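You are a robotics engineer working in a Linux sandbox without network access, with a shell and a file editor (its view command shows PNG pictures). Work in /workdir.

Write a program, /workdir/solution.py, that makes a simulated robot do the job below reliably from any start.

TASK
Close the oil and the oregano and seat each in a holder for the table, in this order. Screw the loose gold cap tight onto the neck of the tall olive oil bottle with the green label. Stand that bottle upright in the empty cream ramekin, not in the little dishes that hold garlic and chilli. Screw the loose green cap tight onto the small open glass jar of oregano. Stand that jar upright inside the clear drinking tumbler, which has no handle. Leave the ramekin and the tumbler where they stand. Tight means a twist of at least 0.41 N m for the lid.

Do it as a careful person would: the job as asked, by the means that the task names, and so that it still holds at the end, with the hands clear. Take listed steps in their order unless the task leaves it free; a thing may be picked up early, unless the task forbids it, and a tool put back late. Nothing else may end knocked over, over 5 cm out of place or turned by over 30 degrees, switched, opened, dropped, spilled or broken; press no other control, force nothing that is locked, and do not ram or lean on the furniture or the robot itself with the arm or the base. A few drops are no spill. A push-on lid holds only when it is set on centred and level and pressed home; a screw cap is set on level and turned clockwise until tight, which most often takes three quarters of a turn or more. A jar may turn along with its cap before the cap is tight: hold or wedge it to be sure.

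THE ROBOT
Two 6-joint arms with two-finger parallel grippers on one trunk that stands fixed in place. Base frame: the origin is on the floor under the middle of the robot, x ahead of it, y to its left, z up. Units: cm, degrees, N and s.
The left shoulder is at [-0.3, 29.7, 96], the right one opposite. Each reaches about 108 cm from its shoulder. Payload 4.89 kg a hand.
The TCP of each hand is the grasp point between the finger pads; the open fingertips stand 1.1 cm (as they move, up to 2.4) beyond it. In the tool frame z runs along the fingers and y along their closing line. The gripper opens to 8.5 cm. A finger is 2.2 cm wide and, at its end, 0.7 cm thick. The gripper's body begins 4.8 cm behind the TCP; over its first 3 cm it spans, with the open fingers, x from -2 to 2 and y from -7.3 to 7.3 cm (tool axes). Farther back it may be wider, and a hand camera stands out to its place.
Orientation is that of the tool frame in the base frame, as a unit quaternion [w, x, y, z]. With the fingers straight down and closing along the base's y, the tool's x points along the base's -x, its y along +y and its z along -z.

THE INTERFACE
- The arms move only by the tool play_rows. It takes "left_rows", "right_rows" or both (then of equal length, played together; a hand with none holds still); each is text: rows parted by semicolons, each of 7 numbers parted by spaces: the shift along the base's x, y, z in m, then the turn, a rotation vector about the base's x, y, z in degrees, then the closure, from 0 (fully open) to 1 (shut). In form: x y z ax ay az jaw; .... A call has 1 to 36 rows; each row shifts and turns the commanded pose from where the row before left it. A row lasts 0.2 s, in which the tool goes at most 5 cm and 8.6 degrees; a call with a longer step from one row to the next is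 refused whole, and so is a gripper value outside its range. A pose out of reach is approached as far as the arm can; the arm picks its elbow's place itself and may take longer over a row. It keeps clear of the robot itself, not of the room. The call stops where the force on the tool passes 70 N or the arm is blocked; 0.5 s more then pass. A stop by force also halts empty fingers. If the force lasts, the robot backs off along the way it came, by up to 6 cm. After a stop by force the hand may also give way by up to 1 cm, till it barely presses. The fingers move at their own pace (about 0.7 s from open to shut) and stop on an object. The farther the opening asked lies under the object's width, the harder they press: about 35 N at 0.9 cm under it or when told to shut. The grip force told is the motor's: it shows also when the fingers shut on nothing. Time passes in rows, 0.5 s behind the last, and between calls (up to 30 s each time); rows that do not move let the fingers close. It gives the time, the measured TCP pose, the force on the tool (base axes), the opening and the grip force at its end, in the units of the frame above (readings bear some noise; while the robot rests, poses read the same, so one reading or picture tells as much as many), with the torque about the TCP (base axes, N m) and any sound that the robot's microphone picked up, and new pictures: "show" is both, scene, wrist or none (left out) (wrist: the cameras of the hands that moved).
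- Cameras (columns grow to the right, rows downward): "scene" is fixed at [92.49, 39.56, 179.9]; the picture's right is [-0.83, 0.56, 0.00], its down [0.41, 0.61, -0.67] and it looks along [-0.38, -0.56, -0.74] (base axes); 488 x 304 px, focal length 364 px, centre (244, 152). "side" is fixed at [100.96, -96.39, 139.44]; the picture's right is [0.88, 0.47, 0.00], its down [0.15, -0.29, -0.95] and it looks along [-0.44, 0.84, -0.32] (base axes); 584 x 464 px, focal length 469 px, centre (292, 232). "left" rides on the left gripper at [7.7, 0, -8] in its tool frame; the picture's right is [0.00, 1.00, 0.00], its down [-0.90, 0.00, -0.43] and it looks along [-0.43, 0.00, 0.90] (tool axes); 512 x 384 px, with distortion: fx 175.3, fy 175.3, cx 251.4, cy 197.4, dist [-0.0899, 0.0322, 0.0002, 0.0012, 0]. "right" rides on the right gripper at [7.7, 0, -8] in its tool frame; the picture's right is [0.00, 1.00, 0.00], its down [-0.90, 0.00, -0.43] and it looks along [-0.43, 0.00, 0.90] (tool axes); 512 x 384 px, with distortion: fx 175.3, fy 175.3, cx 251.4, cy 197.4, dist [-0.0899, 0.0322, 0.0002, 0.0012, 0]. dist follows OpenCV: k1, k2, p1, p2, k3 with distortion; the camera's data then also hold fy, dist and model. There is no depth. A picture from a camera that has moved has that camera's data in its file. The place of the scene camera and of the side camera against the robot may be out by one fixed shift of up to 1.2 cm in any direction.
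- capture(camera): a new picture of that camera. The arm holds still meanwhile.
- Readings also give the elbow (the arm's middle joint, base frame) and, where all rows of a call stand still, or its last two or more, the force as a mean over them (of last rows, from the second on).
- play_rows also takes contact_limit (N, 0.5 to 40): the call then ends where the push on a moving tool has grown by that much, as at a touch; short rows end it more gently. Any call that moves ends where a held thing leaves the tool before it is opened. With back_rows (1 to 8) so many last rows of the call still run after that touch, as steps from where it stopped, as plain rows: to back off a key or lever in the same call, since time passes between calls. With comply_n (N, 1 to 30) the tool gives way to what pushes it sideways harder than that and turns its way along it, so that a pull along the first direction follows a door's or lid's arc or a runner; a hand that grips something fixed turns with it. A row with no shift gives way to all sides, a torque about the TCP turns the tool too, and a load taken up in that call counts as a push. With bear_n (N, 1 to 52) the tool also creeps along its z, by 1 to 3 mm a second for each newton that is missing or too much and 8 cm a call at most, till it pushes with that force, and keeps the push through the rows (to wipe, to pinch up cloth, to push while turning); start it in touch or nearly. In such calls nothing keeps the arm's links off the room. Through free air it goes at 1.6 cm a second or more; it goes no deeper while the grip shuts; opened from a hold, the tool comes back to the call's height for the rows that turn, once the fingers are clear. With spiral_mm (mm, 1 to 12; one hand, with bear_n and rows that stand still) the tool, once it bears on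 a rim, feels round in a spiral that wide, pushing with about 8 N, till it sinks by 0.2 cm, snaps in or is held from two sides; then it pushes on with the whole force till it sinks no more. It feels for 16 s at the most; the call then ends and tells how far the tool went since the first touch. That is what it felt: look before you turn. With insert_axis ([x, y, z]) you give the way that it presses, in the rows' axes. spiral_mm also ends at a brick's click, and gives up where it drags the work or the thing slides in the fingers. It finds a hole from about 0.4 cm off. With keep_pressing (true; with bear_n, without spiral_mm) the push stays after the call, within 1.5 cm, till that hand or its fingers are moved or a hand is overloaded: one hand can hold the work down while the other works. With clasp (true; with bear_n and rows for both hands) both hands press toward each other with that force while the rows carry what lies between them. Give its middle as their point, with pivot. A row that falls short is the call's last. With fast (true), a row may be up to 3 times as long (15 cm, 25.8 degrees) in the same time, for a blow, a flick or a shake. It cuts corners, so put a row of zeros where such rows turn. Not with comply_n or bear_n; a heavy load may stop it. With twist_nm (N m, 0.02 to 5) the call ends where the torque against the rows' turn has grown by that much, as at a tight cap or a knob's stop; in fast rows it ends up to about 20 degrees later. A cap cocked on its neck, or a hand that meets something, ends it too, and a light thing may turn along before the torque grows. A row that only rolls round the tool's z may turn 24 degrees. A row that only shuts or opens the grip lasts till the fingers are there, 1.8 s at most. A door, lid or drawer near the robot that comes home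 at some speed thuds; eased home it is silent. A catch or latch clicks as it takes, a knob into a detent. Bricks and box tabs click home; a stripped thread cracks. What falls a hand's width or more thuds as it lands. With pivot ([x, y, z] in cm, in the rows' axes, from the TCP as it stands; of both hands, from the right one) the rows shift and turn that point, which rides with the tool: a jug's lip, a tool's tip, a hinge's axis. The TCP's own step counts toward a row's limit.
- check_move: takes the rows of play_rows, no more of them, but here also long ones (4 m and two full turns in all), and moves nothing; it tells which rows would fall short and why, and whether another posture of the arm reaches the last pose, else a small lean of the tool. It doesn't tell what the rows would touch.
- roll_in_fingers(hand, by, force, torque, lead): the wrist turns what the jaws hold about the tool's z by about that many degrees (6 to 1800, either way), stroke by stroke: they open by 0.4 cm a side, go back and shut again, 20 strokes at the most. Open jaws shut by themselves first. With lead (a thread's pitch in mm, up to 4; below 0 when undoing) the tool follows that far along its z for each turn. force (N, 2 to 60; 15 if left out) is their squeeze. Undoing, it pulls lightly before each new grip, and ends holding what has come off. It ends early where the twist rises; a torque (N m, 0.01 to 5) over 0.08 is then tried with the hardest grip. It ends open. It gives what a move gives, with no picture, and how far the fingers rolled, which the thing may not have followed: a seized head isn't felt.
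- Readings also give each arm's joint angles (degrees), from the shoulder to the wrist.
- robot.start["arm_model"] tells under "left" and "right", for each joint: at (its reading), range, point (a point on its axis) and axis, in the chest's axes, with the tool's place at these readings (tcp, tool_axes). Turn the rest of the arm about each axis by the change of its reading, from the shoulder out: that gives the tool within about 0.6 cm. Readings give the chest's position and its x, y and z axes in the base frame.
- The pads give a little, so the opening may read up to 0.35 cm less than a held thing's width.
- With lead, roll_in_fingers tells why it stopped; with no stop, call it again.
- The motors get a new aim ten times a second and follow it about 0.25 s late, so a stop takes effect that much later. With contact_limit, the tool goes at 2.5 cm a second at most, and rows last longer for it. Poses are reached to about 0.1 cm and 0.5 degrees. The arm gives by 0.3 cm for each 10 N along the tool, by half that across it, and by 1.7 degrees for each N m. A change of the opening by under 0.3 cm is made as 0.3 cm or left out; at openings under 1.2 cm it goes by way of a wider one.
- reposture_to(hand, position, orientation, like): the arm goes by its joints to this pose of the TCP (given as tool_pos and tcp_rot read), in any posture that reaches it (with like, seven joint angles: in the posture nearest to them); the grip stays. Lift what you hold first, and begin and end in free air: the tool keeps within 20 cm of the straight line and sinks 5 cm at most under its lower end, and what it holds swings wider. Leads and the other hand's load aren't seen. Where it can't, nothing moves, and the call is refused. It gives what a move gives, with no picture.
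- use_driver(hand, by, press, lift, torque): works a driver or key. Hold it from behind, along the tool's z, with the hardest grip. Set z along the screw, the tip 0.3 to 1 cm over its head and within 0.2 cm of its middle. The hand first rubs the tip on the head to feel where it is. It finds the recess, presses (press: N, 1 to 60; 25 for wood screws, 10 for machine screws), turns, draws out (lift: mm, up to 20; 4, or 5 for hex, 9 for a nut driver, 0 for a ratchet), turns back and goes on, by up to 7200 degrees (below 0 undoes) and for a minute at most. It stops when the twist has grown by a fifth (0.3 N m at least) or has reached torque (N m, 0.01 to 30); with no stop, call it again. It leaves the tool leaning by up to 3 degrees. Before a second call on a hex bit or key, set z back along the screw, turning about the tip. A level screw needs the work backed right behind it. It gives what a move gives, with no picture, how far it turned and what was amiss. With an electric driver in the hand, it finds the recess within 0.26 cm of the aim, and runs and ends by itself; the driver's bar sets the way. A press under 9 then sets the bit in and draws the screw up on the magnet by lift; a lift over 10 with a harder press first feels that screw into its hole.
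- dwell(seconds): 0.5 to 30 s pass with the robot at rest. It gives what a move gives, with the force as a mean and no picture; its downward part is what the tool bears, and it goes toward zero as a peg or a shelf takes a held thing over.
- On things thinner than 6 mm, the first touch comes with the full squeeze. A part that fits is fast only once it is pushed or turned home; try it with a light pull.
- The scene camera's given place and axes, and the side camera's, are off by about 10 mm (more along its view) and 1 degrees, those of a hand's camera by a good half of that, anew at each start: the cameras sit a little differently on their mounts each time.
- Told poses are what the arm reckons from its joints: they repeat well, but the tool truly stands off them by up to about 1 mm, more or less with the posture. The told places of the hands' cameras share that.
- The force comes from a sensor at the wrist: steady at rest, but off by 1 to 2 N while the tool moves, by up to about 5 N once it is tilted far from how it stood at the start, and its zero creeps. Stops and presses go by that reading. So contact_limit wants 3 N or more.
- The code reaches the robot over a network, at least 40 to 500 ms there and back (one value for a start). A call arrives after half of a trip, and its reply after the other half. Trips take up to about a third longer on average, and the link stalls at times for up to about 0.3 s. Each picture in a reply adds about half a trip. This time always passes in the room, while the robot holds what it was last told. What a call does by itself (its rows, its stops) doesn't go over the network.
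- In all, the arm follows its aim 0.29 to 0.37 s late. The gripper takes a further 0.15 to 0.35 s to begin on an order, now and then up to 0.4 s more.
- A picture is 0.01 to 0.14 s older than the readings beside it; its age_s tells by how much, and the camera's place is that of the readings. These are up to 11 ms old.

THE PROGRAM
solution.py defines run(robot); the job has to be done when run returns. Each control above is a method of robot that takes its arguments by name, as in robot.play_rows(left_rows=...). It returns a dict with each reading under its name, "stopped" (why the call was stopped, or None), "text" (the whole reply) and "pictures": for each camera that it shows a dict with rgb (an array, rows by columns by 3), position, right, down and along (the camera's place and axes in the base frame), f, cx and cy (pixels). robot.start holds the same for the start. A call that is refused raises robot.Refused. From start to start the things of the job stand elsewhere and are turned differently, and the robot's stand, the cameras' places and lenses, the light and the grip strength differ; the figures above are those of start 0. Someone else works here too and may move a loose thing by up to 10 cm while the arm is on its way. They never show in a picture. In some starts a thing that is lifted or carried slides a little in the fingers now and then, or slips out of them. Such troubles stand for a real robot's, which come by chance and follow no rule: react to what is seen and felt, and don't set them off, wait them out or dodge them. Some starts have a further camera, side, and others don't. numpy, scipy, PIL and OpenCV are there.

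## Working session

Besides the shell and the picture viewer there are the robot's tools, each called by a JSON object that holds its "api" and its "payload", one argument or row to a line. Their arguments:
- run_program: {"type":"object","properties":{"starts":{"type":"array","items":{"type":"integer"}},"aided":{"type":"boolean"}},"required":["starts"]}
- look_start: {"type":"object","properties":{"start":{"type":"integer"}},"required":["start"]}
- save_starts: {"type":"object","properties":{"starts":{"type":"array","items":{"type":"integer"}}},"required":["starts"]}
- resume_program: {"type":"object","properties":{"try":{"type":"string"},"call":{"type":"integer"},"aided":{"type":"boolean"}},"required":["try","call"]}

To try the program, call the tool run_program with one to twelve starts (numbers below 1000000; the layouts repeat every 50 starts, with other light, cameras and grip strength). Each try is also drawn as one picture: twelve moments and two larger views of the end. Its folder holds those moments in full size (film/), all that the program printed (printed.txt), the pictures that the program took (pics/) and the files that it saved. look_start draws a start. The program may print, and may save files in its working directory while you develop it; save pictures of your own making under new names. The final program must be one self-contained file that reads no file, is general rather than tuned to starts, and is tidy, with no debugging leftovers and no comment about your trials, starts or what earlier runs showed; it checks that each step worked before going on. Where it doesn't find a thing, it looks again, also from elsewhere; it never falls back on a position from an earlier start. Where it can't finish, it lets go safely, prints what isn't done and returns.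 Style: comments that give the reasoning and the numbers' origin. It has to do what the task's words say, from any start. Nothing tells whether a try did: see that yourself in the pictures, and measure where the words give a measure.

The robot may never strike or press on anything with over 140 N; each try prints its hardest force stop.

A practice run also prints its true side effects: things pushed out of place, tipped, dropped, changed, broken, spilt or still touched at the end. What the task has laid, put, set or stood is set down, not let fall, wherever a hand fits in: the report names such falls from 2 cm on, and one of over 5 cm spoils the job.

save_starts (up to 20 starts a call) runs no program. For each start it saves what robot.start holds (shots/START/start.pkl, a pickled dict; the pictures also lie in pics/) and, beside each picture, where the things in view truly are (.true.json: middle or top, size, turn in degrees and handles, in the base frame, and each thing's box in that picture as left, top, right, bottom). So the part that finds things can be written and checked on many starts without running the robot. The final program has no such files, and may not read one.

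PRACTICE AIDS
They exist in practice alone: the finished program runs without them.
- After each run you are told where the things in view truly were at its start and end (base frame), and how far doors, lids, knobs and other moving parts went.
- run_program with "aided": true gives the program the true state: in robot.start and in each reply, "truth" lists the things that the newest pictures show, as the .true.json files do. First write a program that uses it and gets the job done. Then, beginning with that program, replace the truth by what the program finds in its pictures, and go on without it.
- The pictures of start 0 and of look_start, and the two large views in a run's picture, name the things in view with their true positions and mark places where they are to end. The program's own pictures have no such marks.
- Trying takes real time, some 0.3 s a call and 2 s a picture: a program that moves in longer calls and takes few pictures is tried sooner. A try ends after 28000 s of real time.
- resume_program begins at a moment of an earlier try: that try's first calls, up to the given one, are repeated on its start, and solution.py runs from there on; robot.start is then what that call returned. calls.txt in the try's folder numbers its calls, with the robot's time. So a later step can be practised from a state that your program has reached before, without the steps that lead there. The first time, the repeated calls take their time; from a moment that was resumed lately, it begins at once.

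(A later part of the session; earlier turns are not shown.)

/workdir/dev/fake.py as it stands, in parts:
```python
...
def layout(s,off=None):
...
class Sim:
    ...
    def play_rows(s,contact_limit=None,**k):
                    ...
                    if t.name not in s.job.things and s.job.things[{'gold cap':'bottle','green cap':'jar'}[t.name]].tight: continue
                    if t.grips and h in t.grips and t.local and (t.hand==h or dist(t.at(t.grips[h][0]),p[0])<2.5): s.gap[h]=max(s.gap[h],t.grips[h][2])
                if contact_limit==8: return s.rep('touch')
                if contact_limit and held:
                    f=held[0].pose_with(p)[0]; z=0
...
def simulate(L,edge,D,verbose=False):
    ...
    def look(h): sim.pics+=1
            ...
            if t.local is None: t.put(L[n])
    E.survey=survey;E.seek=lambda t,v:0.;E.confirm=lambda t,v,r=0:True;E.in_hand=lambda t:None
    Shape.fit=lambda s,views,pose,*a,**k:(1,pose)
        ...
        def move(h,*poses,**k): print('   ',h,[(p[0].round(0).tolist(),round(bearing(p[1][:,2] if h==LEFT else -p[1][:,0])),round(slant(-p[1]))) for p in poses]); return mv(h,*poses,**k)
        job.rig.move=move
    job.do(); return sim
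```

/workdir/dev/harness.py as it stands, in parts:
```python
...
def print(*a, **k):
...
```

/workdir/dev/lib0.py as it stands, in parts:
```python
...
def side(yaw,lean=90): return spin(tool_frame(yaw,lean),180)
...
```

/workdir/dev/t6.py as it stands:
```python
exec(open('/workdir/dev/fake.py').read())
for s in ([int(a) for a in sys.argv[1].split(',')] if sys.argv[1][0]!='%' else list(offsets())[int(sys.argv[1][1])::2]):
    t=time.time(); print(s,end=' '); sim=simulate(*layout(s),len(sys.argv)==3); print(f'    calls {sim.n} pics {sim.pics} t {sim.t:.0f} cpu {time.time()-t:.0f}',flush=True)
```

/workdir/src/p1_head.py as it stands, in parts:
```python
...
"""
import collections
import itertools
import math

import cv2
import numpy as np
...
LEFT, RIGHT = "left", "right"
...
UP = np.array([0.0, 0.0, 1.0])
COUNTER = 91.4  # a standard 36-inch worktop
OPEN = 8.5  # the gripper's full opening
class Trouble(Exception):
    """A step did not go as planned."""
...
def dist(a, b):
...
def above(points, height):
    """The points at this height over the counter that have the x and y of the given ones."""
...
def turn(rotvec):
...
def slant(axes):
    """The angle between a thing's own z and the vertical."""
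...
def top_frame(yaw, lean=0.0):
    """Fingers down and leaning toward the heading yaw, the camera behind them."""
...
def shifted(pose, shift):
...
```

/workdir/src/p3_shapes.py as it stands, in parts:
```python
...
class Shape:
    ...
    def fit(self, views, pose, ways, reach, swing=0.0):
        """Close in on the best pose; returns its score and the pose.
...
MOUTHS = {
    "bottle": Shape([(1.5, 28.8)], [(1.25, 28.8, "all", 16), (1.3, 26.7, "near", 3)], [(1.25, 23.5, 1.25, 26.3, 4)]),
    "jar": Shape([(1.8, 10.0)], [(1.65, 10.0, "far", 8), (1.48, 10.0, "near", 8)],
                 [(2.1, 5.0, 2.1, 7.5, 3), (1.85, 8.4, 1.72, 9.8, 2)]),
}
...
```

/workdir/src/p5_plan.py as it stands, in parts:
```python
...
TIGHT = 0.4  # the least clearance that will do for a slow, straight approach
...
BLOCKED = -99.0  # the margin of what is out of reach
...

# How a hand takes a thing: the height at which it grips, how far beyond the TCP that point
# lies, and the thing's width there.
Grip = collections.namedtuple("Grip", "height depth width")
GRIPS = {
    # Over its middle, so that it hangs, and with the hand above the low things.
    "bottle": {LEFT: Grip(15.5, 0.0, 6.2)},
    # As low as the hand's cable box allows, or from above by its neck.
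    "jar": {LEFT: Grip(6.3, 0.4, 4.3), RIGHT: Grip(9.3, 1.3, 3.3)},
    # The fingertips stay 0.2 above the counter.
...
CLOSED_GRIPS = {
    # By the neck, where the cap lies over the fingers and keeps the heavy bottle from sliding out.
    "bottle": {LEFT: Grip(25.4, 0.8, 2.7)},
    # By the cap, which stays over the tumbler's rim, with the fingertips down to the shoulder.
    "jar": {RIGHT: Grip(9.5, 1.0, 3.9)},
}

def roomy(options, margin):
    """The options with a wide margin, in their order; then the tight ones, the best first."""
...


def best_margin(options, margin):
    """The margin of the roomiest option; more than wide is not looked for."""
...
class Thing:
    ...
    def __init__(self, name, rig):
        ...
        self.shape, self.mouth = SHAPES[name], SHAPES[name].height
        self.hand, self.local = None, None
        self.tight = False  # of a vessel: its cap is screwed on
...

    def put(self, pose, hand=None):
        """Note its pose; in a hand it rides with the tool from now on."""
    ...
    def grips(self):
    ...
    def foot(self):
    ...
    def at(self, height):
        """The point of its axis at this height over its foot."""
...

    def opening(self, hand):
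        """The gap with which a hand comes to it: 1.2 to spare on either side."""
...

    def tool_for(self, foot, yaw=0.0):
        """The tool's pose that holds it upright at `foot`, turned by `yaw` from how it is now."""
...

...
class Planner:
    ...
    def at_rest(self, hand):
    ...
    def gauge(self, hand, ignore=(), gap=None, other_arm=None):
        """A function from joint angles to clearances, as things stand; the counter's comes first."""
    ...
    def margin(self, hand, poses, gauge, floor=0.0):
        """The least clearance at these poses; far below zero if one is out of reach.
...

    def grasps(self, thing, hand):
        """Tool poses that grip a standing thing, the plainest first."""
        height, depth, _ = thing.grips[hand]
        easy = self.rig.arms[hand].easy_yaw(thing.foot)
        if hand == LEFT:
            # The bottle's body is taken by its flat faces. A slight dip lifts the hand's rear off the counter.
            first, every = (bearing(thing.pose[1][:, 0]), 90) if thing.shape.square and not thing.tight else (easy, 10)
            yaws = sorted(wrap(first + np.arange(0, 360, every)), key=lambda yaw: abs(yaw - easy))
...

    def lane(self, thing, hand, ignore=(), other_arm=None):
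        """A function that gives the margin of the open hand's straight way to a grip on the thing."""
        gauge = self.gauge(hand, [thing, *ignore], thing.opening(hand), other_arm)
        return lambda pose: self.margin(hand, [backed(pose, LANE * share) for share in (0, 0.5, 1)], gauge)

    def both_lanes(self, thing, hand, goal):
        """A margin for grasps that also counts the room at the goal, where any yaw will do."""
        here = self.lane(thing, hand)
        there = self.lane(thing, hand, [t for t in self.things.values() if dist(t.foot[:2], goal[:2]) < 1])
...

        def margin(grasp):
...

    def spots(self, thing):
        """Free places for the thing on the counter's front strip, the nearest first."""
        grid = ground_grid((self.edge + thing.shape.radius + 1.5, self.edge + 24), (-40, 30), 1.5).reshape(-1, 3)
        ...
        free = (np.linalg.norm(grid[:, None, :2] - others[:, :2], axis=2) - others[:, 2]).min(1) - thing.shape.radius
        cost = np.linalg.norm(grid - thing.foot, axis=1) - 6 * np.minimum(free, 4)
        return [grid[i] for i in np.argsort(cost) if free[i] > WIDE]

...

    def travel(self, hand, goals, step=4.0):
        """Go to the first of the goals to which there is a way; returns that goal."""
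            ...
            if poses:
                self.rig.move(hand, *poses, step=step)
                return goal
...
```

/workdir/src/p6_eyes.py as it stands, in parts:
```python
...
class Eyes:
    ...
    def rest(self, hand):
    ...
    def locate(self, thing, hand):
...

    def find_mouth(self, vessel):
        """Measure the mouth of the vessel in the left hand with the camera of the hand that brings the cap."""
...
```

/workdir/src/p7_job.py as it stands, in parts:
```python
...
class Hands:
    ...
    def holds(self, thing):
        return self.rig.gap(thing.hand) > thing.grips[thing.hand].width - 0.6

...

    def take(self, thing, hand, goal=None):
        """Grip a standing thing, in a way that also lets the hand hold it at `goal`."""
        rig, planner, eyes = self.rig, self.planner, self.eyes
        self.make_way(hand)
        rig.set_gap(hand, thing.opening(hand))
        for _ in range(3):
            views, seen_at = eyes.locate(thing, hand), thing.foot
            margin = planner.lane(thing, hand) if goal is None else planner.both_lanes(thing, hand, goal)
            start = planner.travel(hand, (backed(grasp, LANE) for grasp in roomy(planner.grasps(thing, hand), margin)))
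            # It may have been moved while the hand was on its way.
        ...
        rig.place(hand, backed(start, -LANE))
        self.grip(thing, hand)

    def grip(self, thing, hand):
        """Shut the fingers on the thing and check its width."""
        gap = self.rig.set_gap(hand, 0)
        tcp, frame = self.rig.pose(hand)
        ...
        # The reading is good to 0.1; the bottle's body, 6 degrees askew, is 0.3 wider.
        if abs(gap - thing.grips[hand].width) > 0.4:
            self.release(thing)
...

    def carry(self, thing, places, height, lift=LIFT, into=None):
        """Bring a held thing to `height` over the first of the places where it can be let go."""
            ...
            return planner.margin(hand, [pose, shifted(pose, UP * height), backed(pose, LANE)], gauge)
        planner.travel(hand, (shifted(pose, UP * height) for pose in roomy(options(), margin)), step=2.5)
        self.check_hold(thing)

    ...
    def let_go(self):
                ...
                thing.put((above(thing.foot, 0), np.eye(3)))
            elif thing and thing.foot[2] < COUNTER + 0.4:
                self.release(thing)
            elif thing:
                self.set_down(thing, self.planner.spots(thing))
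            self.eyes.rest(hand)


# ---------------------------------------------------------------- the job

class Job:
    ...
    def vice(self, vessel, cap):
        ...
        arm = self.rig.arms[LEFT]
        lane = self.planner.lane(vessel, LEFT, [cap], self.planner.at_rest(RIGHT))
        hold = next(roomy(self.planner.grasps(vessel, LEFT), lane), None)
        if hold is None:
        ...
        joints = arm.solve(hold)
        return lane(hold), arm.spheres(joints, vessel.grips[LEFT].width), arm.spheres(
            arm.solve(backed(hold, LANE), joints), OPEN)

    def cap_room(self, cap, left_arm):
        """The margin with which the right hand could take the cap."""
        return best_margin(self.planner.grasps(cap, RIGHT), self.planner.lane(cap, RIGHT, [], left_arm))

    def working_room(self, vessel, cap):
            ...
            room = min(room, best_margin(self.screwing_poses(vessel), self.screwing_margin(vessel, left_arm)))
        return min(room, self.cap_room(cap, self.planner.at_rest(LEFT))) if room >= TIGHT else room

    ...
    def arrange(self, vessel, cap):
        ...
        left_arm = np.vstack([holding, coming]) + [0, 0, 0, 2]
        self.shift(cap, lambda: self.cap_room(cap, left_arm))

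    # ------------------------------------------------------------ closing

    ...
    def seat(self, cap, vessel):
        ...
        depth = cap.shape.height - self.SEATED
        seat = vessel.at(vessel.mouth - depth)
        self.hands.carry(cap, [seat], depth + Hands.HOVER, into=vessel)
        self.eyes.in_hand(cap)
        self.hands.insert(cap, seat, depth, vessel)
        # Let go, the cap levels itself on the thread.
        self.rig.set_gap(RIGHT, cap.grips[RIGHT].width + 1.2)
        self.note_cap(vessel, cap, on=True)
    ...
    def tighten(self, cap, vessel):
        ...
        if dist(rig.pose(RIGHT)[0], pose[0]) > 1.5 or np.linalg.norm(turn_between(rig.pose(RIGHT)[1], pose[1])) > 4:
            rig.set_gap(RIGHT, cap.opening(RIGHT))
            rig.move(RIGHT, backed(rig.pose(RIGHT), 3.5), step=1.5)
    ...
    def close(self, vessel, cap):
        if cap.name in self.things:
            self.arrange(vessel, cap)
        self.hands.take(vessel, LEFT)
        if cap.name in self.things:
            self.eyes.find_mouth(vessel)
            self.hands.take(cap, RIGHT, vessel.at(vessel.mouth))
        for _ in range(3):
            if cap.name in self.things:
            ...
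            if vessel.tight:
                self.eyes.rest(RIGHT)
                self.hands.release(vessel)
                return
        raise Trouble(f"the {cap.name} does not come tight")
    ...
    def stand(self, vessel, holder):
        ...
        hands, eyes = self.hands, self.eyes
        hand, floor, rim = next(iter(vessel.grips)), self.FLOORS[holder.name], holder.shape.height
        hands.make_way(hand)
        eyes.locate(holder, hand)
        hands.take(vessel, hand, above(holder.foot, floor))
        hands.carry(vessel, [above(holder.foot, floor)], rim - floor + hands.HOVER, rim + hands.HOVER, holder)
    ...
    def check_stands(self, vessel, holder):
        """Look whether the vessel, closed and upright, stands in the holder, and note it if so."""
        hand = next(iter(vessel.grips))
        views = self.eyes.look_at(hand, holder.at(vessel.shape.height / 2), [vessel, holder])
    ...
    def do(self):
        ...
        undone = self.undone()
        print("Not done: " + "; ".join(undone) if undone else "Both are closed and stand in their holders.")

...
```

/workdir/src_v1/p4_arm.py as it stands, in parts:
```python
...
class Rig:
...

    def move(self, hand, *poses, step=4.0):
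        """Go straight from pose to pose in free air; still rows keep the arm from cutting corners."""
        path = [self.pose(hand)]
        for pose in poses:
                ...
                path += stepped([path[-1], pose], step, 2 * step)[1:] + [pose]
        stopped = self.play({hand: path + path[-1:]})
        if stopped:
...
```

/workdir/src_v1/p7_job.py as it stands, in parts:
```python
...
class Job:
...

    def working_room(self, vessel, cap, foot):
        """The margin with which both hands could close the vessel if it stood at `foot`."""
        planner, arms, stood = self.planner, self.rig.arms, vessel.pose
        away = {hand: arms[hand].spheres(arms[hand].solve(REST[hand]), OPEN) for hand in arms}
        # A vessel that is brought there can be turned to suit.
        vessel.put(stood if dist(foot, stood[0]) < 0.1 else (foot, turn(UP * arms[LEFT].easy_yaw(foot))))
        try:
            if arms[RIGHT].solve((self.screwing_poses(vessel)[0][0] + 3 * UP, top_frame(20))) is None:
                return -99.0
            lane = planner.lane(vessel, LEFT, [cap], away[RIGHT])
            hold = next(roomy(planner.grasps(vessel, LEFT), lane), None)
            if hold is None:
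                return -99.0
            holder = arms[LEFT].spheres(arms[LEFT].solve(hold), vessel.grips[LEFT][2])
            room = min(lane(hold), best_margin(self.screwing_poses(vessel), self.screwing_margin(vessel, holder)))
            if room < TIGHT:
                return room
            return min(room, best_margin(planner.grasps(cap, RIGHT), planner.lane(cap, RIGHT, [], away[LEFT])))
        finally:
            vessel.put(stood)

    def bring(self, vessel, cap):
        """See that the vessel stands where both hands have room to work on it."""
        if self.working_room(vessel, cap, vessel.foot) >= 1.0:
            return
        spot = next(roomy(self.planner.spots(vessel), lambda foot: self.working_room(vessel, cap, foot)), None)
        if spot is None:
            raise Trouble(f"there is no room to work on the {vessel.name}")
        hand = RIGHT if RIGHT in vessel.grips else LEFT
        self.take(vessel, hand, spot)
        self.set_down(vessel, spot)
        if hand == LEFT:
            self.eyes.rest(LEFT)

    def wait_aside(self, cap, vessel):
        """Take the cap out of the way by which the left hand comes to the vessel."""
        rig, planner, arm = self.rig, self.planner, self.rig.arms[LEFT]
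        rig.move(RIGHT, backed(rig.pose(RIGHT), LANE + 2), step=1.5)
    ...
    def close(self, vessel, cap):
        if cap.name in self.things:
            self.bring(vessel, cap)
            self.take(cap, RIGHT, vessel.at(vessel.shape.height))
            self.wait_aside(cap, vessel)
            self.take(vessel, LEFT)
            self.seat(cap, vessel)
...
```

```bash
cd /workdir; python - <<'EOF'
p='/workdir/src/p5_plan.py'; s=open(p).read()
a=s.index('# How a hand takes a thing'); b=s.index('GRIPS = {')
s=s[:a]+'''
class Grip(typing.NamedTuple):
    """How a hand takes a thing."""

    height: float  # of the point at which it grips
    depth: float  # how far beyond the TCP that point lies
    width: float  # of the thing there

    @property
    def opening(self):
        """The gap with which the hand comes and goes: 1.2 to spare on either side."""
        return min(self.width + 2.4, OPEN)


'''+s[b:]
a=s.index('    def opening(self, hand):'); b=s.index('    def tool_for')
s=s[:a]+s[b:]
s=s.replace('self.hand, self.local = None, None','self.hand, self.grip, self.local = None, None, None')
s=s.replace('thing.opening(hand)','thing.grips[hand].opening')
open(p,'w').write(s)
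p='/workdir/src/p1_head.py'; s=open(p).read()
s=s.replace('import collections\n','').replace('import math\n','import math\nimport typing\n'); open(p,'w').write(s)
p='/workdir/src/p7_job.py'; s=open(p).read()
s=s.replace("return self.rig.gap(thing.hand) > thing.grips[thing.hand].width - 0.6","return self.rig.gap(thing.hand) > thing.grip.width - 0.6")
s=s.replace("        rig.set_gap(hand, thing.opening(hand))\n        for _","        thing.grip = thing.grips[hand]\n        rig.set_gap(hand, thing.grip.opening)\n        for _")
s=s.replace('thing.opening(hand)','thing.grip.opening').replace('cap.opening(RIGHT)','cap.grip.opening').replace('thing.grips[hand].width','thing.grip.width').replace('cap.grips[RIGHT].width','cap.grip.width')
s=s.replace('''    def cap_room(self, cap, left_arm):
        """The margin with which the right hand could take the cap."""
        return best_margin(self.planner.grasps(cap, RIGHT), self.planner.lane(cap, RIGHT, [], left_arm))
''','''    def cap_room(self, cap, left_arm, lean):
        """The margin with which the right hand could take the cap, leaning by `lean` at most."""
        grasps = [grasp for grasp in self.planner.grasps(cap, RIGHT) if slant(-grasp[1]) < lean + 1]
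        return best_margin(grasps, self.planner.lane(cap, RIGHT, [], left_arm))
''')
s=s.replace("self.cap_room(cap, self.planner.at_rest(LEFT)))","self.cap_room(cap, self.planner.at_rest(LEFT), 90))").replace("self.cap_room(cap, left_arm))","self.cap_room(cap, left_arm, 0))")
open(p,'w').write(s)
p='/workdir/dev/fake.py'; s=open(p).read()
s=s.replace("if t.grips and h in t.grips and t.local and (t.hand==h or dist(t.at(t.grips[h][0]),p[0])<2.5): s.gap[h]=max(s.gap[h],t.grips[h][2])","""if t.hand==h: s.gap[h]=max(s.gap[h],t.grip.width)
                    elif t.grips and h in t.grips and t.local and dist(t.at(t.grips[h][0]),p[0])<2.5: s.gap[h]=max(s.gap[h],t.grips[h][2])""")
s=s.replace("    job.do(); return sim","""    sd=job.hands.set_down
    def set_down(t,pl): print(f'[{t.name} {t.foot[:2].round()}>{pl[0][:2].round()}]',end=' '); return sd(t,pl)
    job.hands.set_down=set_down
    job.do(); return sim""")
open(p,'w').write(s)
EOF
(python dev/t6.py %0 > v/t0.txt 2>&1 &  python dev/t6.py %1 > v/t1.txt 2>&1; wait); cat v/t0.txt v/t1.txt | sed 's/Both are closed and stand in their holders./OK/' | tr -d '\n' | sed 's/cpu [0-9]*/&\n/g' | cut -c1-420
```

```text
0 [bottle [77.  6.]>[ 75. -20.]] [gold cap [63.  0.]>[ 58. -28.]] [green cap [ 65. -15.]>[ 67. -22.]] OK    calls 138 pics 52 t 331 cpu 162
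 [bottle [69. 10.]>[ 70. -37.]] [gold cap [73. -0.]>[ 88. -36.]] Trouble in standing the bottle in the ramekin: there is no free way for the left hand.Trouble in standing the bottle in the ramekin: there is no free way for the left hand.Trouble in standing the bottle in the ramekin: there is no free way for the left hand.Trouble in standing the bottle in the ramekin: there is no free way for the left hand.Trouble in 
 [bottle [71.  2.]>[ 76. -24.]] [gold cap [68. 10.]>[ 65. -31.]] [green cap [70. -5.]>[ 77. -22.]] OK    calls 138 pics 52 t 335 cpu 296
 [bottle [67. 13.]>[ 76. -24.]] [gold cap [68.  5.]>[ 65. -31.]] [green cap [ 70. -10.]>[72. -7.]] OK    calls 138 pics 52 t 337 cpu 288
 [bottle [76. 12.]>[ 76. -31.]] [gold cap [68. 10.]>[ 63. -40.]] Trouble in standing the bottle in the ramekin: there is no free way for the left hand.Trouble in standing the bottle in the ramekin: there is no free way for the left hand.Trouble in standing the bottle in the ramekin: there is no free way for the left hand.Trouble in standing the bottle in the ramekin: there is no free way for the left hand.Trouble in 
 [bottle [70.  8.]>[ 74. -16.]] [gold cap [63.  5.]>[ 58. -25.]] [green cap [ 65. -10.]>[69. -7.]] OK    calls 138 pics 52 t 333 cpu 1912
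 [bottle [77.  2.]>[ 72. -14.]] [gold cap [73. 10.]>[ 74. -26.]] [jar [87.  0.]>[84. -8.]] [green cap [75. -5.]>[ 74. -18.]] OK    calls 149 pics 55 t 363 cpu 3217
 [bottle [60. -3.]>[ 60. -19.]] Trouble in screwing the gold cap onto the bottle: there is no free way for the right hand.Trouble in screwing the gold cap onto the bottle: there is no free way for the right hand.Trouble in screwing the gold cap onto the bottle: there is no free way for the right hand.Trouble in screwing the gold cap onto the bottle: there is no free way for the right hand.Trouble in screwing the gold
 [bottle [79. 30.]>[ 77. -28.]] [gold cap [68. 10.]>[ 65. -37.]] Trouble in standing the bottle in the ramekin: the left hand was stopped: out of reach.Trouble in standing the bottle in the ramekin: the left hand was stopped: out of reach.Trouble in standing the bottle in the ramekin: the left hand was stopped: out of reach.Trouble in standing the bottle in the ramekin: the left hand was stopped: out of reach.Trouble
 [bottle [72.  3.]>[69. -7.]] [gold cap [63. -0.]>[ 78. -14.]] [green cap [ 65. -15.]>[ 66. -13.]] OK    calls 138 pics 52 t 333 cpu 1232
 [bottle [84.  7.]>[ 76. -24.]] [gold cap [68.  5.]>[ 65. -32.]] [jar [ 86. -30.]>[ 83. -25.]] [green cap [ 70. -10.]>[ 71. -30.]] OK    calls 146 pics 55 t 355 cpu 2637
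 [bottle [83. 15.]>[ 67. -14.]] [gold cap [68. 10.]>[ 75. -22.]] [green cap [70. -5.]>[69. -7.]] OK    calls 139 pics 52 t 338 cpu 171
 [bottle [73. -1.]>[ 74. -16.]] [gold cap [63.  5.]>[ 58. -25.]] [green cap [ 65. -10.]>[69. -7.]] OK    calls 138 pics 52 t 330 cpu 133
 [bottle [76.  1.]>[ 74. -19.]] [gold cap [68.  5.]>[ 81. -28.]] [jar [82.  9.]>[77.  4.]] OK    calls 138 pics 52 t 338 cpu 215
 [bottle [76. -7.]>[ 72. -13.]] [gold cap [63. 10.]>[ 58. -22.]] [green cap [65. -5.]>[76. -8.]] OK    calls 138 pics 52 t 332 cpu 187
 [bottle [72. 23.]>[ 74. -19.]] [gold cap [68.  5.]>[ 63. -30.]] [jar [79. 12.]>[74.  8.]] OK    calls 138 pics 52 t 338 cpu 249
 [bottle [78.  4.]>[ 72. -13.]] [gold cap [63. 10.]>[ 58. -22.]] OK    calls 122 pics 49 t 313 cpu 2011
 [bottle [79. 31.]>[ 73. -14.]] [gold cap [68. 10.]>[ 65. -26.]] [jar [83. -2.]>[82. -4.]] [green cap [70. -5.]>[ 69. -13.]] OK    calls 149 pics 55 t 355 cpu 2614
 [bottle [64. 14.]>[ 65. -19.]] [gold cap [68.  5.]>[ 83. -12.]] [green cap [ 70. -10.]>[ 63. -22.]] OK    calls 135 pics 52 t 339 cpu 3021
 [bottle [87. 16.]>[ 72. -14.]] [gold cap [73. 10.]>[ 74. -26.]] [green cap [75. -5.]>[ 74. -13.]] OK    calls 138 pics 52 t 342 cpu 2524
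 [bottle [76. -6.]>[ 75. -25.]] [gold cap [73.  0.]>[ 82. -34.]] Trouble in screwing the gold cap onto the bottle: there is no free way for the right hand.[gold cap [73.  0.]>[73.  0.]] [gold cap [73.  1.]>[ 82. -34.]] Trouble in screwing the gold cap onto the bottle: there is no free way for the right hand.[gold cap [73.  1.]>[73.  0.]] [gold cap [73.  0.]>[ 82. -34.]] Trouble in screwing the gold cap onto the bottl
 [bottle [76.  6.]>[ 74. -32.]] Trouble in screwing the gold cap onto the bottle: there is no place with room for the gold cap.Trouble in screwing the gold cap onto the bottle: there is no place with room for the gold cap.Trouble in screwing the gold cap onto the bottle: there is no place with room for the gold cap.Trouble in screwing the gold cap onto the bottle: there is no place with room for the gold cap.Trouble 
 [bottle [60. 16.]>[ 74. -16.]] [gold cap [63.  5.]>[ 60. -25.]] OK    calls 125 pics 49 t 304 cpu 1239
 [bottle [80. 14.]>[ 70. -19.]] [gold cap [73.  5.]>[ 76. -31.]] [green cap [ 75. -10.]>[ 86. -37.]] OK    calls 139 pics 52 t 349 cpu 31
```

```bash
cd /workdir; python - <<'EOF'
p='/workdir/src/p7_job.py'; s=open(p).read()
s=s.replace("def carry(self, thing, places, height, lift=LIFT, into=None):","def carry(self, thing, places, height, lift=LIFT, into=None, other_arm=None):")
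s=s.replace("gauge = planner.gauge(hand, [thing, into], thing.grip.opening)","gauge = planner.gauge(hand, [thing, into], thing.grip.opening, other_arm)")
a=s.index('    def cap_room('); b=s.index('    # ------------------------------------------------------------ closing')
s=s[:a]+'''    def working_room(self, vessel, cap, foot):
        """The margin with which both hands could close the vessel if it stood at `foot`."""
        planner, arms, stood = self.planner, self.rig.arms, vessel.pose
        if arms[RIGHT].solve((above(foot, vessel.mouth + 6), top_frame(20))) is None:
            return BLOCKED
        if dist(foot, vessel.foot) > 0.1:
            vessel.put((foot, turn(UP * arms[LEFT].easy_yaw(foot))))  # on its way it can be turned to suit
        room, left_arm, _ = self.vice(vessel, cap)
        if room >= TIGHT:
            room = min(room, best_margin(self.screwing_poses(vessel), self.screwing_margin(vessel, left_arm)))
        if room >= TIGHT:
            lane = planner.lane(cap, RIGHT, [], planner.at_rest(LEFT))
            room = min(room, best_margin(planner.grasps(cap, RIGHT), lane))
        vessel.put(stood)
        return room

    def bring(self, vessel, cap):
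        """See that the vessel stands where both hands have room to work on it."""
        if self.working_room(vessel, cap, vessel.foot) >= 1.0:
            return
        spot = next(roomy(self.planner.spots(vessel), lambda foot: self.working_room(vessel, cap, foot)), None)
        if spot is None:
            raise Trouble(f"there is no room to work on the {vessel.name}")
        self.hands.take(vessel, RIGHT if RIGHT in vessel.grips else LEFT, spot)
        self.hands.set_down(vessel, [spot])

    def fetch(self, cap, vessel):
        """Take the cap, which often lies where the left arm will be, and rest it on the counter aside of that."""
        self.hands.take(cap, RIGHT, vessel.at(vessel.mouth))
        _, holding, coming = self.vice(vessel, cap)
        if holding is None:
            raise Trouble(f"there is no room to hold the {vessel.name}")
        self.hands.carry(cap, [cap.foot] + self.planner.spots(cap), Hands.LIFT,
                         other_arm=np.vstack([holding, coming]) + [0, 0, 0, 1])
        self.hands.lower(cap, above(cap.foot, 0))

'''+s[b:]
s=s.replace('''            self.arrange(vessel, cap)
        self.hands.take(vessel, LEFT)
        if cap.name in self.things:
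            self.eyes.find_mouth(vessel)
            self.hands.take(cap, RIGHT, vessel.at(vessel.mouth))
''','''            self.bring(vessel, cap)
            self.fetch(cap, vessel)
        self.hands.take(vessel, LEFT)
''')
s=s.replace('''        seat = vessel.at(vessel.mouth - depth)
        self.hands.carry(cap, [seat], depth + Hands.HOVER, into=vessel)
        self.eyes.in_hand(cap)
        self.hands.insert(cap, seat, depth, vessel)
''','''        # From 4 over the mouth, the camera sees nearly all of it past the cap.
        self.hands.carry(cap, [vessel.at(vessel.mouth - depth)], depth + 4, into=vessel)
        self.eyes.aim(cap, vessel)
        self.hands.insert(cap, vessel.at(vessel.mouth - depth), depth, vessel)
''')
open(p,'w').write(s)
p='/workdir/src/p6_eyes.py'; s=open(p).read()
a=s.index('    def find_mouth(')
s=s[:a]+'''    def aim(self, cap, vessel):
        """Measure the vessel's mouth, and how far the cap over it has slid in the fingers."""
        views = [self.look(RIGHT)]
        # One view cannot tell all ways of sliding apart; down is the one that the weight goes.
        score, pose = cap.shape.fit(views, cap.pose, [UP], 1.8)
        # Where it has not slid, the best match is less than 0.3 off and hardly better.
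        if dist(pose[0], cap.foot) > 0.3 and score > cap.shape.score(views, *cap.pose)[0] + 0.15:
            cap.put(pose, RIGHT)
        score, pose = MOUTHS[vessel.name].fit(views, vessel.pose, FLAT, 0.5)
        if score > self.SURE:
            vessel.put(pose, LEFT)
'''
open(p,'w').write(s)
p='/workdir/dev/fake.py'; s=open(p).read()
s=s.replace("E.in_hand=lambda t:None","E.aim=lambda t,v:None")
s=s.replace("    job.do(); return sim","""    job.ATTEMPTS=1; lw=job.hands.lower
    def lower(t,f):
        if t.name.endswith('cap') and f[2]<COUNTER+.1: print(f'(wait {f[:2].round()})',end=' ')
        return lw(t,f)
    job.hands.lower=lower
    job.do(); return sim""")
open(p,'w').write(s)
EOF
cat > plan_all.sh <<'EOF'
#!/bin/bash
cd /workdir
(python dev/t6.py %0 > v/t0.txt 2>&1 &  python dev/t6.py %1 > v/t1.txt 2>&1; wait); cat v/t0.txt v/t1.txt | sed 's/Both are closed and stand in their holders./OK/; s/Not done.*//' | tr -d '\n' | sed 's/cpu [0-9]*;/&\n/g' | cut -c1-300
EOF
chmod +x plan_all.sh; sed -i 's/cpu {time.time()-t:.0f}/cpu {time.time()-t:.0f};/' dev/t6.py; ./plan_all.sh
```

```text
0 [bottle [77.  6.]>[ 75. -22.]] (wait [ 58. -26.]) (wait [ 69. -21.]) OK    calls 116 pics 42 t 285 cpu 20;
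2 [bottle [69. 10.]>[ 70. -37.]] (wait [ 88. -26.]) Trouble in standing the bottle in the ramekin: there is no free way for the left hand.    calls 58 pics 25 t 152 cpu 29;
4 [bottle [71.  2.]>[ 74. -25.]] (wait [ 63. -31.]) (wait [ 78. -21.]) OK    calls 116 pics 42 t 292 cpu 34;
6 [bottle [67. 13.]>[ 65. -30.]] (wait [ 77. -16.]) (wait [ 71. -10.]) OK    calls 117 pics 42 t 305 cpu 29;
8 [bottle [76. 12.]>[ 76. -31.]] (wait [ 65. -34.]) Trouble in standing the bottle in the ramekin: there is no free way for the left hand.    calls 58 pics 25 t 153 cpu 28;
10 [bottle [70.  8.]>[66. -2.]] (wait [76. -1.]) (wait [ 67. -10.]) OK    calls 118 pics 42 t 300 cpu 13;
12 [bottle [77.  2.]>[ 72. -14.]] (wait [ 76. -24.]) [jar [87.  0.]>[84. -8.]] (wait [ 70. -15.]) OK    calls 128 pics 45 t 320 cpu 45;
17 [bottle [60. -3.]>[ 60. -19.]] (wait [ 73. -10.]) (wait [ 58. -19.]) OK    calls 118 pics 42 t 300 cpu 26;
22 [bottle [79. 30.]>[ 76. -28.]] (wait [ 65. -31.]) Trouble in standing the bottle in the ramekin: the left hand was stopped: out of reach.[bottle [ 76. -28.]>[ 76. -28.]]     calls 66 pics 26 t 165 cpu 26;
26 [bottle [72.  3.]>[68. -7.]] (wait [78. -9.]) (wait [ 65. -15.]) OK    calls 119 pics 42 t 307 cpu 14;
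32 [bottle [84.  7.]>[ 74. -32.]] (wait [ 63. -35.]) Trouble in standing the bottle in the ramekin: there is no free way for the left hand.    calls 58 pics 25 t 150 cpu 25;
37 [bottle [83. 15.]>[ 67. -14.]] (wait [ 77. -19.]) (wait [70. -5.]) OK    calls 117 pics 42 t 289 cpu 23;
1 [bottle [73. -1.]>[ 74. -18.]] (wait [ 58. -25.]) (wait [ 67. -10.]) OK    calls 117 pics 42 t 294 cpu 16;
3 [bottle [76.  1.]>[ 74. -19.]] (wait [ 83. -24.]) [jar [82.  9.]>[77.  4.]] (wait [ 70. -10.]) OK    calls 127 pics 45 t 308 cpu 27;
5 [bottle [76. -7.]>[ 71. -13.]] (wait [ 58. -19.]) (wait [75. -8.]) OK    calls 117 pics 42 t 293 cpu 21;
7 [bottle [72. 23.]>[ 74. -19.]] (wait [ 63. -27.]) [jar [79. 12.]>[74.  8.]] (wait [ 70. -10.]) OK    calls 127 pics 45 t 309 cpu 26;
9 [bottle [78.  4.]>[ 72. -14.]] (wait [ 60. -20.]) (wait [65. -5.]) OK    calls 113 pics 42 t 285 cpu 21;
11 [bottle [79. 31.]>[ 67. -14.]] (wait [ 81. -10.]) [jar [83. -2.]>[80. -2.]] (wait [ 69. -10.]) OK    calls 128 pics 45 t 314 cpu 26;
14 [bottle [64. 14.]>[ 65. -19.]] (wait [ 77. -10.]) (wait [ 66. -20.]) OK    calls 119 pics 42 t 304 cpu 33;
21 [bottle [87. 16.]>[ 72. -14.]] (wait [ 73. -25.]) (wait [ 74. -11.]) OK    calls 117 pics 42 t 295 cpu 34;
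24 [bottle [76. -6.]>[ 75. -25.]] (wait [ 85. -26.]) [jar [ 95. -25.]>[ 84. -25.]] (wait [ 70. -31.]) OK    calls 127 pics 45 t 311 cpu 42;
30 [bottle [76.  6.]>[ 74. -32.]] (wait [ 63. -36.]) Trouble in standing the bottle in the ramekin: there is no free way for the left hand.    calls 58 pics 25 t 149 cpu 24;
35 [bottle [60. 16.]>[ 60. -19.]] (wait [ 73. -10.]) (wait [ 65. -10.]) OK    calls 117 pics 42 t 292 cpu 16;
39 [bottle [80. 14.]>[ 70. -19.]] (wait [ 86. -16.]) (wait [ 85. -13.]) OK    calls 117 pics 42 t 302 cpu 35;
```

```bash
cd /workdir; cat > dev/t8.py <<'EOF'
exec(open('/workdir/dev/fake.py').read())
for s in map(int,sys.argv[1].split(',')):
    L,e,D=layout(s); print(s,e,{n:p[0][:2].round().tolist() for n,p in L.items()})
EOF
python dev/t8.py 2,8,22,30,32; python dev/t6.py 30 v | tail -14 | cut -c1-200;  python dev/t6.py 2 v | tail -10 | cut -c1-200
```

```text
2 65.0 {'bottle': [69.0, 10.0], 'ramekin': [87.0, 21.0], 'jar': [68.0, -25.0], 'tumbler': [77.0, -27.0], 'gold cap': [73.0, 0.0], 'green cap': [75.0, -15.0]}
8 60.0 {'bottle': [76.0, 12.0], 'ramekin': [83.0, 43.0], 'jar': [83.0, -8.0], 'tumbler': [70.0, -20.0], 'gold cap': [68.0, 10.0], 'green cap': [70.0, -5.0]}
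22 60.0 {'bottle': [79.0, 30.0], 'ramekin': [68.0, 27.0], 'jar': [79.0, -9.0], 'tumbler': [68.0, -16.0], 'gold cap': [68.0, 10.0], 'green cap': [70.0, -5.0]}
30 60.0 {'bottle': [76.0, 6.0], 'ramekin': [74.0, 18.0], 'jar': [93.0, -20.0], 'tumbler': [71.0, -21.0], 'gold cap': [68.0, 5.0], 'green cap': [70.0, -10.0]}
32 60.0 {'bottle': [84.0, 7.0], 'ramekin': [81.0, 25.0], 'jar': [86.0, -30.0], 'tumbler': [65.0, -20.0], 'gold cap': [68.0, 5.0], 'green cap': [70.0, -10.0]}
    right [([73.0, -34.0, 125.0], 37, 24)]
    right [([74.0, -33.0, 124.0], 37, 0)]
    right [([74.0, -33.0, 122.0], 37, 0)]
    right [([74.0, -33.0, 125.0], 37, 0)]
    right [([46.0, -36.0, 126.0], 0, 0)]
    left [([67.0, -27.0, 108.0], -37, 86)]
    left [([59.0, 33.0, 106.0], -45, 60)]
    left [([55.0, 9.0, 106.0], 25, 60)]
    left [([70.0, -20.0, 110.0], -72, 75)]
    left [([62.0, -27.0, 110.0], -22, 75)]
Trouble in standing the bottle in the ramekin: there is no free way for the left hand.
    left [([52.0, 42.0, 132.0], 15, 65)]
Not done: standing the bottle in the ramekin; screwing the green cap onto the jar; standing the jar in the tumbler
    calls 58 pics 25 t 149 cpu 26;
    right [([46.0, -36.0, 126.0], 0, 0)]
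    left [([65.0, -30.0, 108.0], -56, 86)]
    left [([71.0, 35.0, 106.0], -39, 60)]
    left [([69.0, 11.0, 106.0], 31, 60)]
    left [([67.0, -24.0, 110.0], -76, 75)]
    left [([58.0, -31.0, 110.0], -26, 75)]
Trouble in standing the bottle in the ramekin: there is no free way for the left hand.
    left [([52.0, 42.0, 132.0], 15, 65)]
Not done: standing the bottle in the ramekin; screwing the green cap onto the jar; standing the jar in the tumbler
    calls 58 pics 25 t 152 cpu 33;
```

```bash
cd /workdir; python - <<'EOF'
p='/workdir/src/p5_plan.py'; s=open(p).read()
a=s.index('class Grip('); b=s.index('def roomy')
s=s[:a]+'''class Grip(typing.NamedTuple):
    """How a hand takes a thing."""

    hand: str
    height: float  # of the point at which it grips
    depth: float  # how far beyond the TCP that point lies
    width: float  # of the thing there

    @property
    def opening(self):
        """The gap with which the hand comes and goes: 1.2 to spare on either side."""
        return min(self.width + 2.4, OPEN)


# To hold a vessel against the twist: the bottle over its middle, with the hand above the low
# things, and the jar as low as the hand's cable box allows.
HOLD = {"bottle": Grip(LEFT, 15.5, 0.0, 6.2), "jar": Grip(LEFT, 6.3, 0.4, 4.3)}
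# To move a thing about: the open jar by its neck, a cap with the fingertips 0.2 above the counter.
MOVE = {"bottle": HOLD["bottle"], "jar": Grip(RIGHT, 9.3, 1.3, 3.3),
        "gold cap": Grip(RIGHT, 1.1, 1.5, 3.25), "green cap": Grip(RIGHT, 1.1, 1.5, 3.9)}
# To lift a closed vessel into its holder: the heavy bottle by its neck, where the cap lies over
# the fingers, and the jar by its cap, which stays above the tumbler's rim.
HOIST = {"bottle": Grip(LEFT, 25.4, 0.8, 2.7), "jar": Grip(RIGHT, 9.5, 1.0, 3.9)}


'''+s[b:]
s=s.replace('''    @property
    def grips(self):
        return (CLOSED_GRIPS if self.tight else GRIPS).get(self.name)

''','')
s=s.replace('''    def grasps(self, thing, hand):
        """Tool poses that grip a standing thing, the plainest first."""
        height, depth, _ = thing.grips[hand]
''','''    def grasps(self, thing, grip):
        """Tool poses that grip a standing thing, the plainest first."""
        hand, height, depth, _ = grip
''')
s=s.replace("if thing.shape.square and not thing.tight else","if grip is HOLD[\"bottle\"] else")
s=s.replace('''    def lane(self, thing, hand, ignore=(), other_arm=None):''','''    def lane(self, thing, grip, ignore=(), other_arm=None):''')
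s=s.replace('''self.gauge(hand, [thing, *ignore], thing.grips[hand].opening, other_arm)
        return lambda pose: self.margin(hand,''','''self.gauge(grip.hand, [thing, *ignore], grip.opening, other_arm)
        return lambda pose: self.margin(grip.hand,''')
s=s.replace('def both_lanes(self, thing, hand, goal)','def both_lanes(self, thing, grip, goal)').replace('self.lane(thing, hand','self.lane(thing, grip')
s=s.replace('''    def spots(self, thing):
        """Free places for the thing on the counter's front strip, the nearest first."""''','''    def spots(self, thing, near):
        """Free places for the thing on the counter's front strip, those close to `near` and roomy first."""''')
s=s.replace('np.linalg.norm(grid - thing.foot, axis=1) - 6','np.linalg.norm(grid - above(near, 0), axis=1) - 6')
s=s.replace("def travel(self, hand, goals, step=4.0):","def travel(self, hand, goals, step=4.0, limit=None):").replace("self.rig.move(hand, *poses, step=step)","self.rig.move(hand, *poses, step=step, limit=limit)")
open(p,'w').write(s)

p='/workdir/src/p4_arm.py'; s=open(p).read()
s=s.replace('''    def move(self, hand, *poses, step=4.0):
        """Go straight from pose to pose in free air; still rows keep the arm from cutting corners."""
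''','''    def move(self, hand, *poses, step=4.0, limit=None):
        """Go straight from pose to pose in free air; still rows keep the arm from cutting corners.

        With a `limit` (N) it goes slowly, and stops where the force changes by that much.
        """
''')
s=s.replace("stopped = self.play({hand: path + path[-1:]})","stopped = self.play({hand: path + path[-1:]}, **({\"contact_limit\": limit} if limit else {}))")
open(p,'w').write(s)

p='/workdir/src/p7_job.py'; s=open(p).read()
s=s.replace('''    def take(self, thing, hand, goal=None):
        """Grip a standing thing, in a way that also lets the hand hold it at `goal`."""
        rig, planner, eyes = self.rig, self.planner, self.eyes
''','''    def take(self, thing, grip, goal=None):
        """Grip a standing thing, in a way that also lets the hand hold it at `goal`."""
        rig, planner, eyes, hand = self.rig, self.planner, self.eyes, grip.hand
''')
s=s.replace('''        thing.grip = thing.grips[hand]
        rig.set_gap(hand, thing.grip.opening)''','''        rig.set_gap(hand, grip.opening)''')
s=s.replace("planner.lane(thing, hand) if goal is None else planner.both_lanes(thing, hand, goal)","planner.lane(thing, grip) if goal is None else planner.both_lanes(thing, grip, goal)").replace("planner.grasps(thing, hand)","planner.grasps(thing, grip)")
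s=s.replace('''        self.grip(thing, hand)

    def grip(self, thing, hand):
        """Shut the fingers on the thing and check its width."""
''','''        self.shut_on(thing, grip)

    def shut_on(self, thing, grip):
        """Shut the fingers on the thing and check its width."""
        hand, thing.grip = grip.hand, grip
''')
s=s.replace("abs(gap - thing.grip.width)","abs(gap - grip.width)")
s=s.replace('''        planner.travel(hand, (shifted(pose, UP * height) for pose in roomy(options(), margin)), step=2.5)
''','''        # A bottle that slides down onto the counter takes its 6 N off the hand, and must not be dragged on.
        limit = 4.5 if thing.grip is HOLD["bottle"] else None
        planner.travel(hand, (shifted(pose, UP * height) for pose in roomy(options(), margin)), 2.5, limit)
''')
s=s.replace("elif thing and thing.foot[2] < COUNTER + 0.4:\n                self.release(thing)\n            elif thing:\n                self.set_down(thing, self.planner.spots(thing))",
"elif thing:\n                self.set_down(thing, [above(thing.foot, 0)] * (thing.foot[2] < COUNTER + 1.5) + self.planner.spots(thing, thing.foot))")
s=s.replace("self.planner.lane(vessel, LEFT, [cap]","self.planner.lane(vessel, HOLD[vessel.name], [cap]").replace("self.planner.grasps(vessel, LEFT)","self.planner.grasps(vessel, HOLD[vessel.name])").replace("vessel.grips[LEFT].width","HOLD[vessel.name].width")
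s=s.replace("planner.lane(cap, RIGHT,","planner.lane(cap, MOVE[cap.name],").replace("planner.grasps(cap, RIGHT)","planner.grasps(cap, MOVE[cap.name])")
s=s.replace("self.planner.spots(vessel)","self.planner.spots(vessel, vessel.foot)").replace("self.planner.spots(cap)","self.planner.spots(cap, cap.foot)")
s=s.replace("self.hands.take(vessel, RIGHT if RIGHT in vessel.grips else LEFT, spot)","self.hands.take(vessel, MOVE[vessel.name], spot)")
s=s.replace("self.hands.take(cap, RIGHT,","self.hands.take(cap, MOVE[cap.name],").replace("self.hands.take(vessel, LEFT)","self.hands.take(vessel, HOLD[vessel.name])")
s=s.replace('''                self.eyes.rest(RIGHT)
                self.hands.release(vessel)
                return''','''                return''')
s=s.replace('''        hand, floor, rim = next(iter(vessel.grips)), self.FLOORS[holder.name], holder.shape.height
        hands.make_way(hand)
        eyes.locate(holder, hand)
        hands.take(vessel, hand, above''','''        hand, floor, rim = HOIST[vessel.name].hand, self.FLOORS[holder.name], holder.shape.height
        eyes.rest(RIGHT)
        if hand == LEFT and dist(vessel.foot, holder.foot) > 25:
            # Across the counter the left hand cannot reach as high as the neck: bring the bottle near first.
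            if not vessel.hand:
                hands.take(vessel, MOVE[vessel.name])
            hands.set_down(vessel, self.planner.spots(vessel, holder.foot))
        elif vessel.hand:
            hands.release(vessel)
        hands.make_way(hand)
        eyes.locate(holder, hand)
        hands.take(vessel, HOIST[vessel.name], above''')
s=s.replace("hand = next(iter(vessel.grips))","hand = HOIST[vessel.name].hand")
# let_go: a load that is low is let down where it is
a=s.index("            elif thing:\n                self.set_down(thing, [above"); b=s.index("            self.eyes.rest(hand)\n\n\n# ------")
s=s[:a]+'''            elif thing and thing.foot[2] < COUNTER + self.LIFT + 0.3:
                self.lower(thing, above(thing.foot, 0))
                self.release(thing)
            elif thing:
                self.set_down(thing, self.planner.spots(thing, thing.foot))
'''+s[b:]
open(p,'w').write(s)
p='/workdir/dev/fake.py'; s=open(p).read()
s=s.replace("elif t.grips and h in t.grips and t.local and dist(t.at(t.grips[h][0]),p[0])<2.5: s.gap[h]=max(s.gap[h],t.grips[h][2])","""elif t.local:
                        for g in [D[t.name] for D in ((HOLD,HOIST) if t.tight else (HOLD,MOVE)) if t.name in D]:
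                            if g.hand==h and dist(t.at(g.height),p[0])<2.5: s.gap[h]=max(s.gap[h],g.width)""")
s=s.replace("if contact_limit and held:","if contact_limit==4 and held:")
open(p,'w').write(s)
EOF
./plan_all.sh
```

```text
0 [bottle [77.  6.]>[ 75. -22.]] (wait [ 58. -26.]) [bottle [ 75. -22.]>[68. 24.]] (wait [ 69. -21.]) OK    calls 120 pics 42 t 293 cpu 23;
2 [bottle [69. 10.]>[ 70. -37.]] (wait [ 88. -26.]) [bottle [ 70. -37.]>[78. 12.]] (wait [ 75. -15.]) OK    calls 120 pics 42 t 304 cpu 36;
4 [bottle [71.  2.]>[ 74. -25.]] (wait [ 63. -31.]) [bottle [ 74. -25.]>[70. 14.]] (wait [ 78. -21.]) OK    calls 119 pics 42 t 296 cpu 31;
6 [bottle [67. 13.]>[ 65. -30.]] (wait [ 77. -16.]) [bottle [ 65. -29.]>[79. 29.]] (wait [ 71. -10.]) OK    calls 120 pics 42 t 307 cpu 24;
8 [bottle [76. 12.]>[ 76. -31.]] (wait [ 65. -34.]) [bottle [ 76. -31.]>[82. 29.]] (wait [ 81. -16.]) OK    calls 119 pics 42 t 300 cpu 37;
10 [bottle [70.  8.]>[66. -2.]] (wait [76. -1.]) [bottle [66. -2.]>[78. 24.]] (wait [ 67. -10.]) OK    calls 121 pics 42 t 303 cpu 13;
12 [bottle [77.  2.]>[ 72. -14.]] (wait [ 76. -24.]) [bottle [ 72. -15.]>[75. 29.]] [jar [87.  0.]>[84. -8.]] (wait [ 70. -15.]) OK    calls 131 pics 45 t 323 cpu 48;
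17 [bottle [60. -3.]>[ 60. -19.]] (wait [ 73. -10.]) [bottle [ 60. -19.]>[65. 29.]] (wait [ 58. -19.]) OK    calls 121 pics 42 t 302 cpu 25;
22 [bottle [79. 30.]>[ 76. -28.]] (wait [ 65. -31.]) [bottle [ 76. -28.]>[80. 26.]] (wait [ 80. -18.]) OK    calls 120 pics 42 t 293 cpu 37;
26 [bottle [72.  3.]>[68. -7.]] (wait [78. -9.]) [bottle [68. -7.]>[71. 29.]] (wait [ 65. -15.]) OK    calls 122 pics 42 t 309 cpu 13;
32 [bottle [84.  7.]>[ 74. -32.]] (wait [ 63. -35.]) [bottle [ 74. -32.]>[68. 26.]] [jar [ 86. -30.]>[ 83. -25.]] (wait [ 69. -29.]) OK    calls 127 pics 45 t 311 cpu 37;
37 [bottle [83. 15.]>[ 67. -14.]] (wait [ 77. -19.]) [bottle [ 67. -15.]>[68. 22.]] (wait [70. -5.]) OK    calls 120 pics 42 t 291 cpu 20;
1 [bottle [73. -1.]>[ 74. -18.]] (wait [ 58. -25.]) [bottle [ 74. -17.]>[63. 12.]] (wait [ 67. -10.]) OK    calls 120 pics 42 t 298 cpu 17;
3 [bottle [76.  1.]>[ 74. -19.]] (wait [ 83. -24.]) [bottle [ 74. -19.]>[77. 29.]] [jar [82.  9.]>[77.  4.]] (wait [ 70. -10.]) OK    calls 130 pics 45 t 310 cpu 27;
5 [bottle [76. -7.]>[ 71. -13.]] (wait [ 58. -19.]) [bottle [ 71. -13.]>[69. 12.]] (wait [75. -8.]) OK    calls 120 pics 42 t 296 cpu 21;
7 [bottle [72. 23.]>[ 74. -19.]] (wait [ 63. -27.]) [bottle [ 74. -19.]>[70. 22.]] [jar [79. 12.]>[74.  8.]] (wait [ 70. -10.]) OK    calls 130 pics 45 t 311 cpu 24;
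9 [bottle [78.  4.]>[ 72. -14.]] (wait [ 60. -20.]) [bottle [ 72. -15.]>[77. 29.]] (wait [65. -5.]) OK    calls 116 pics 42 t 287 cpu 19;
11 [bottle [79. 31.]>[ 67. -14.]] (wait [ 81. -10.]) [bottle [ 67. -14.]>[76. 29.]] [jar [83. -2.]>[80. -2.]] (wait [ 69. -10.]) OK    calls 131 pics 45 t 317 cpu 24;
14 [bottle [64. 14.]>[ 65. -19.]] (wait [ 77. -10.]) [bottle [ 65. -19.]>[71. 23.]] (wait [ 66. -20.]) OK    calls 122 pics 42 t 307 cpu 30;
21 [bottle [87. 16.]>[ 72. -14.]] (wait [ 73. -25.]) [bottle [ 72. -15.]>[73. 20.]] (wait [ 74. -11.]) OK    calls 120 pics 42 t 296 cpu 35;
24 [bottle [76. -6.]>[ 75. -25.]] (wait [ 85. -26.]) [bottle [ 75. -25.]>[88. 24.]] [jar [ 95. -25.]>[ 84. -25.]] (wait [ 70. -31.]) OK    calls 130 pics 45 t 314 cpu 44;
30 [bottle [76.  6.]>[ 74. -32.]] (wait [ 63. -36.]) [bottle [ 74. -33.]>[68.  6.]] [jar [ 93. -20.]>[ 83. -13.]] (wait [ 81. -22.]) OK    calls 133 pics 45 t 331 cpu 33;
35 [bottle [60. 16.]>[ 60. -19.]] (wait [ 73. -10.]) [bottle [ 60. -19.]>[66. 18.]] (wait [ 65. -10.]) OK    calls 120 pics 42 t 295 cpu 15;
39 [bottle [80. 14.]>[ 70. -19.]] (wait [ 86. -16.]) [bottle [ 70. -19.]>[81. 26.]] (wait [ 85. -13.]) OK    calls 120 pics 42 t 307 cpu 32;
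```

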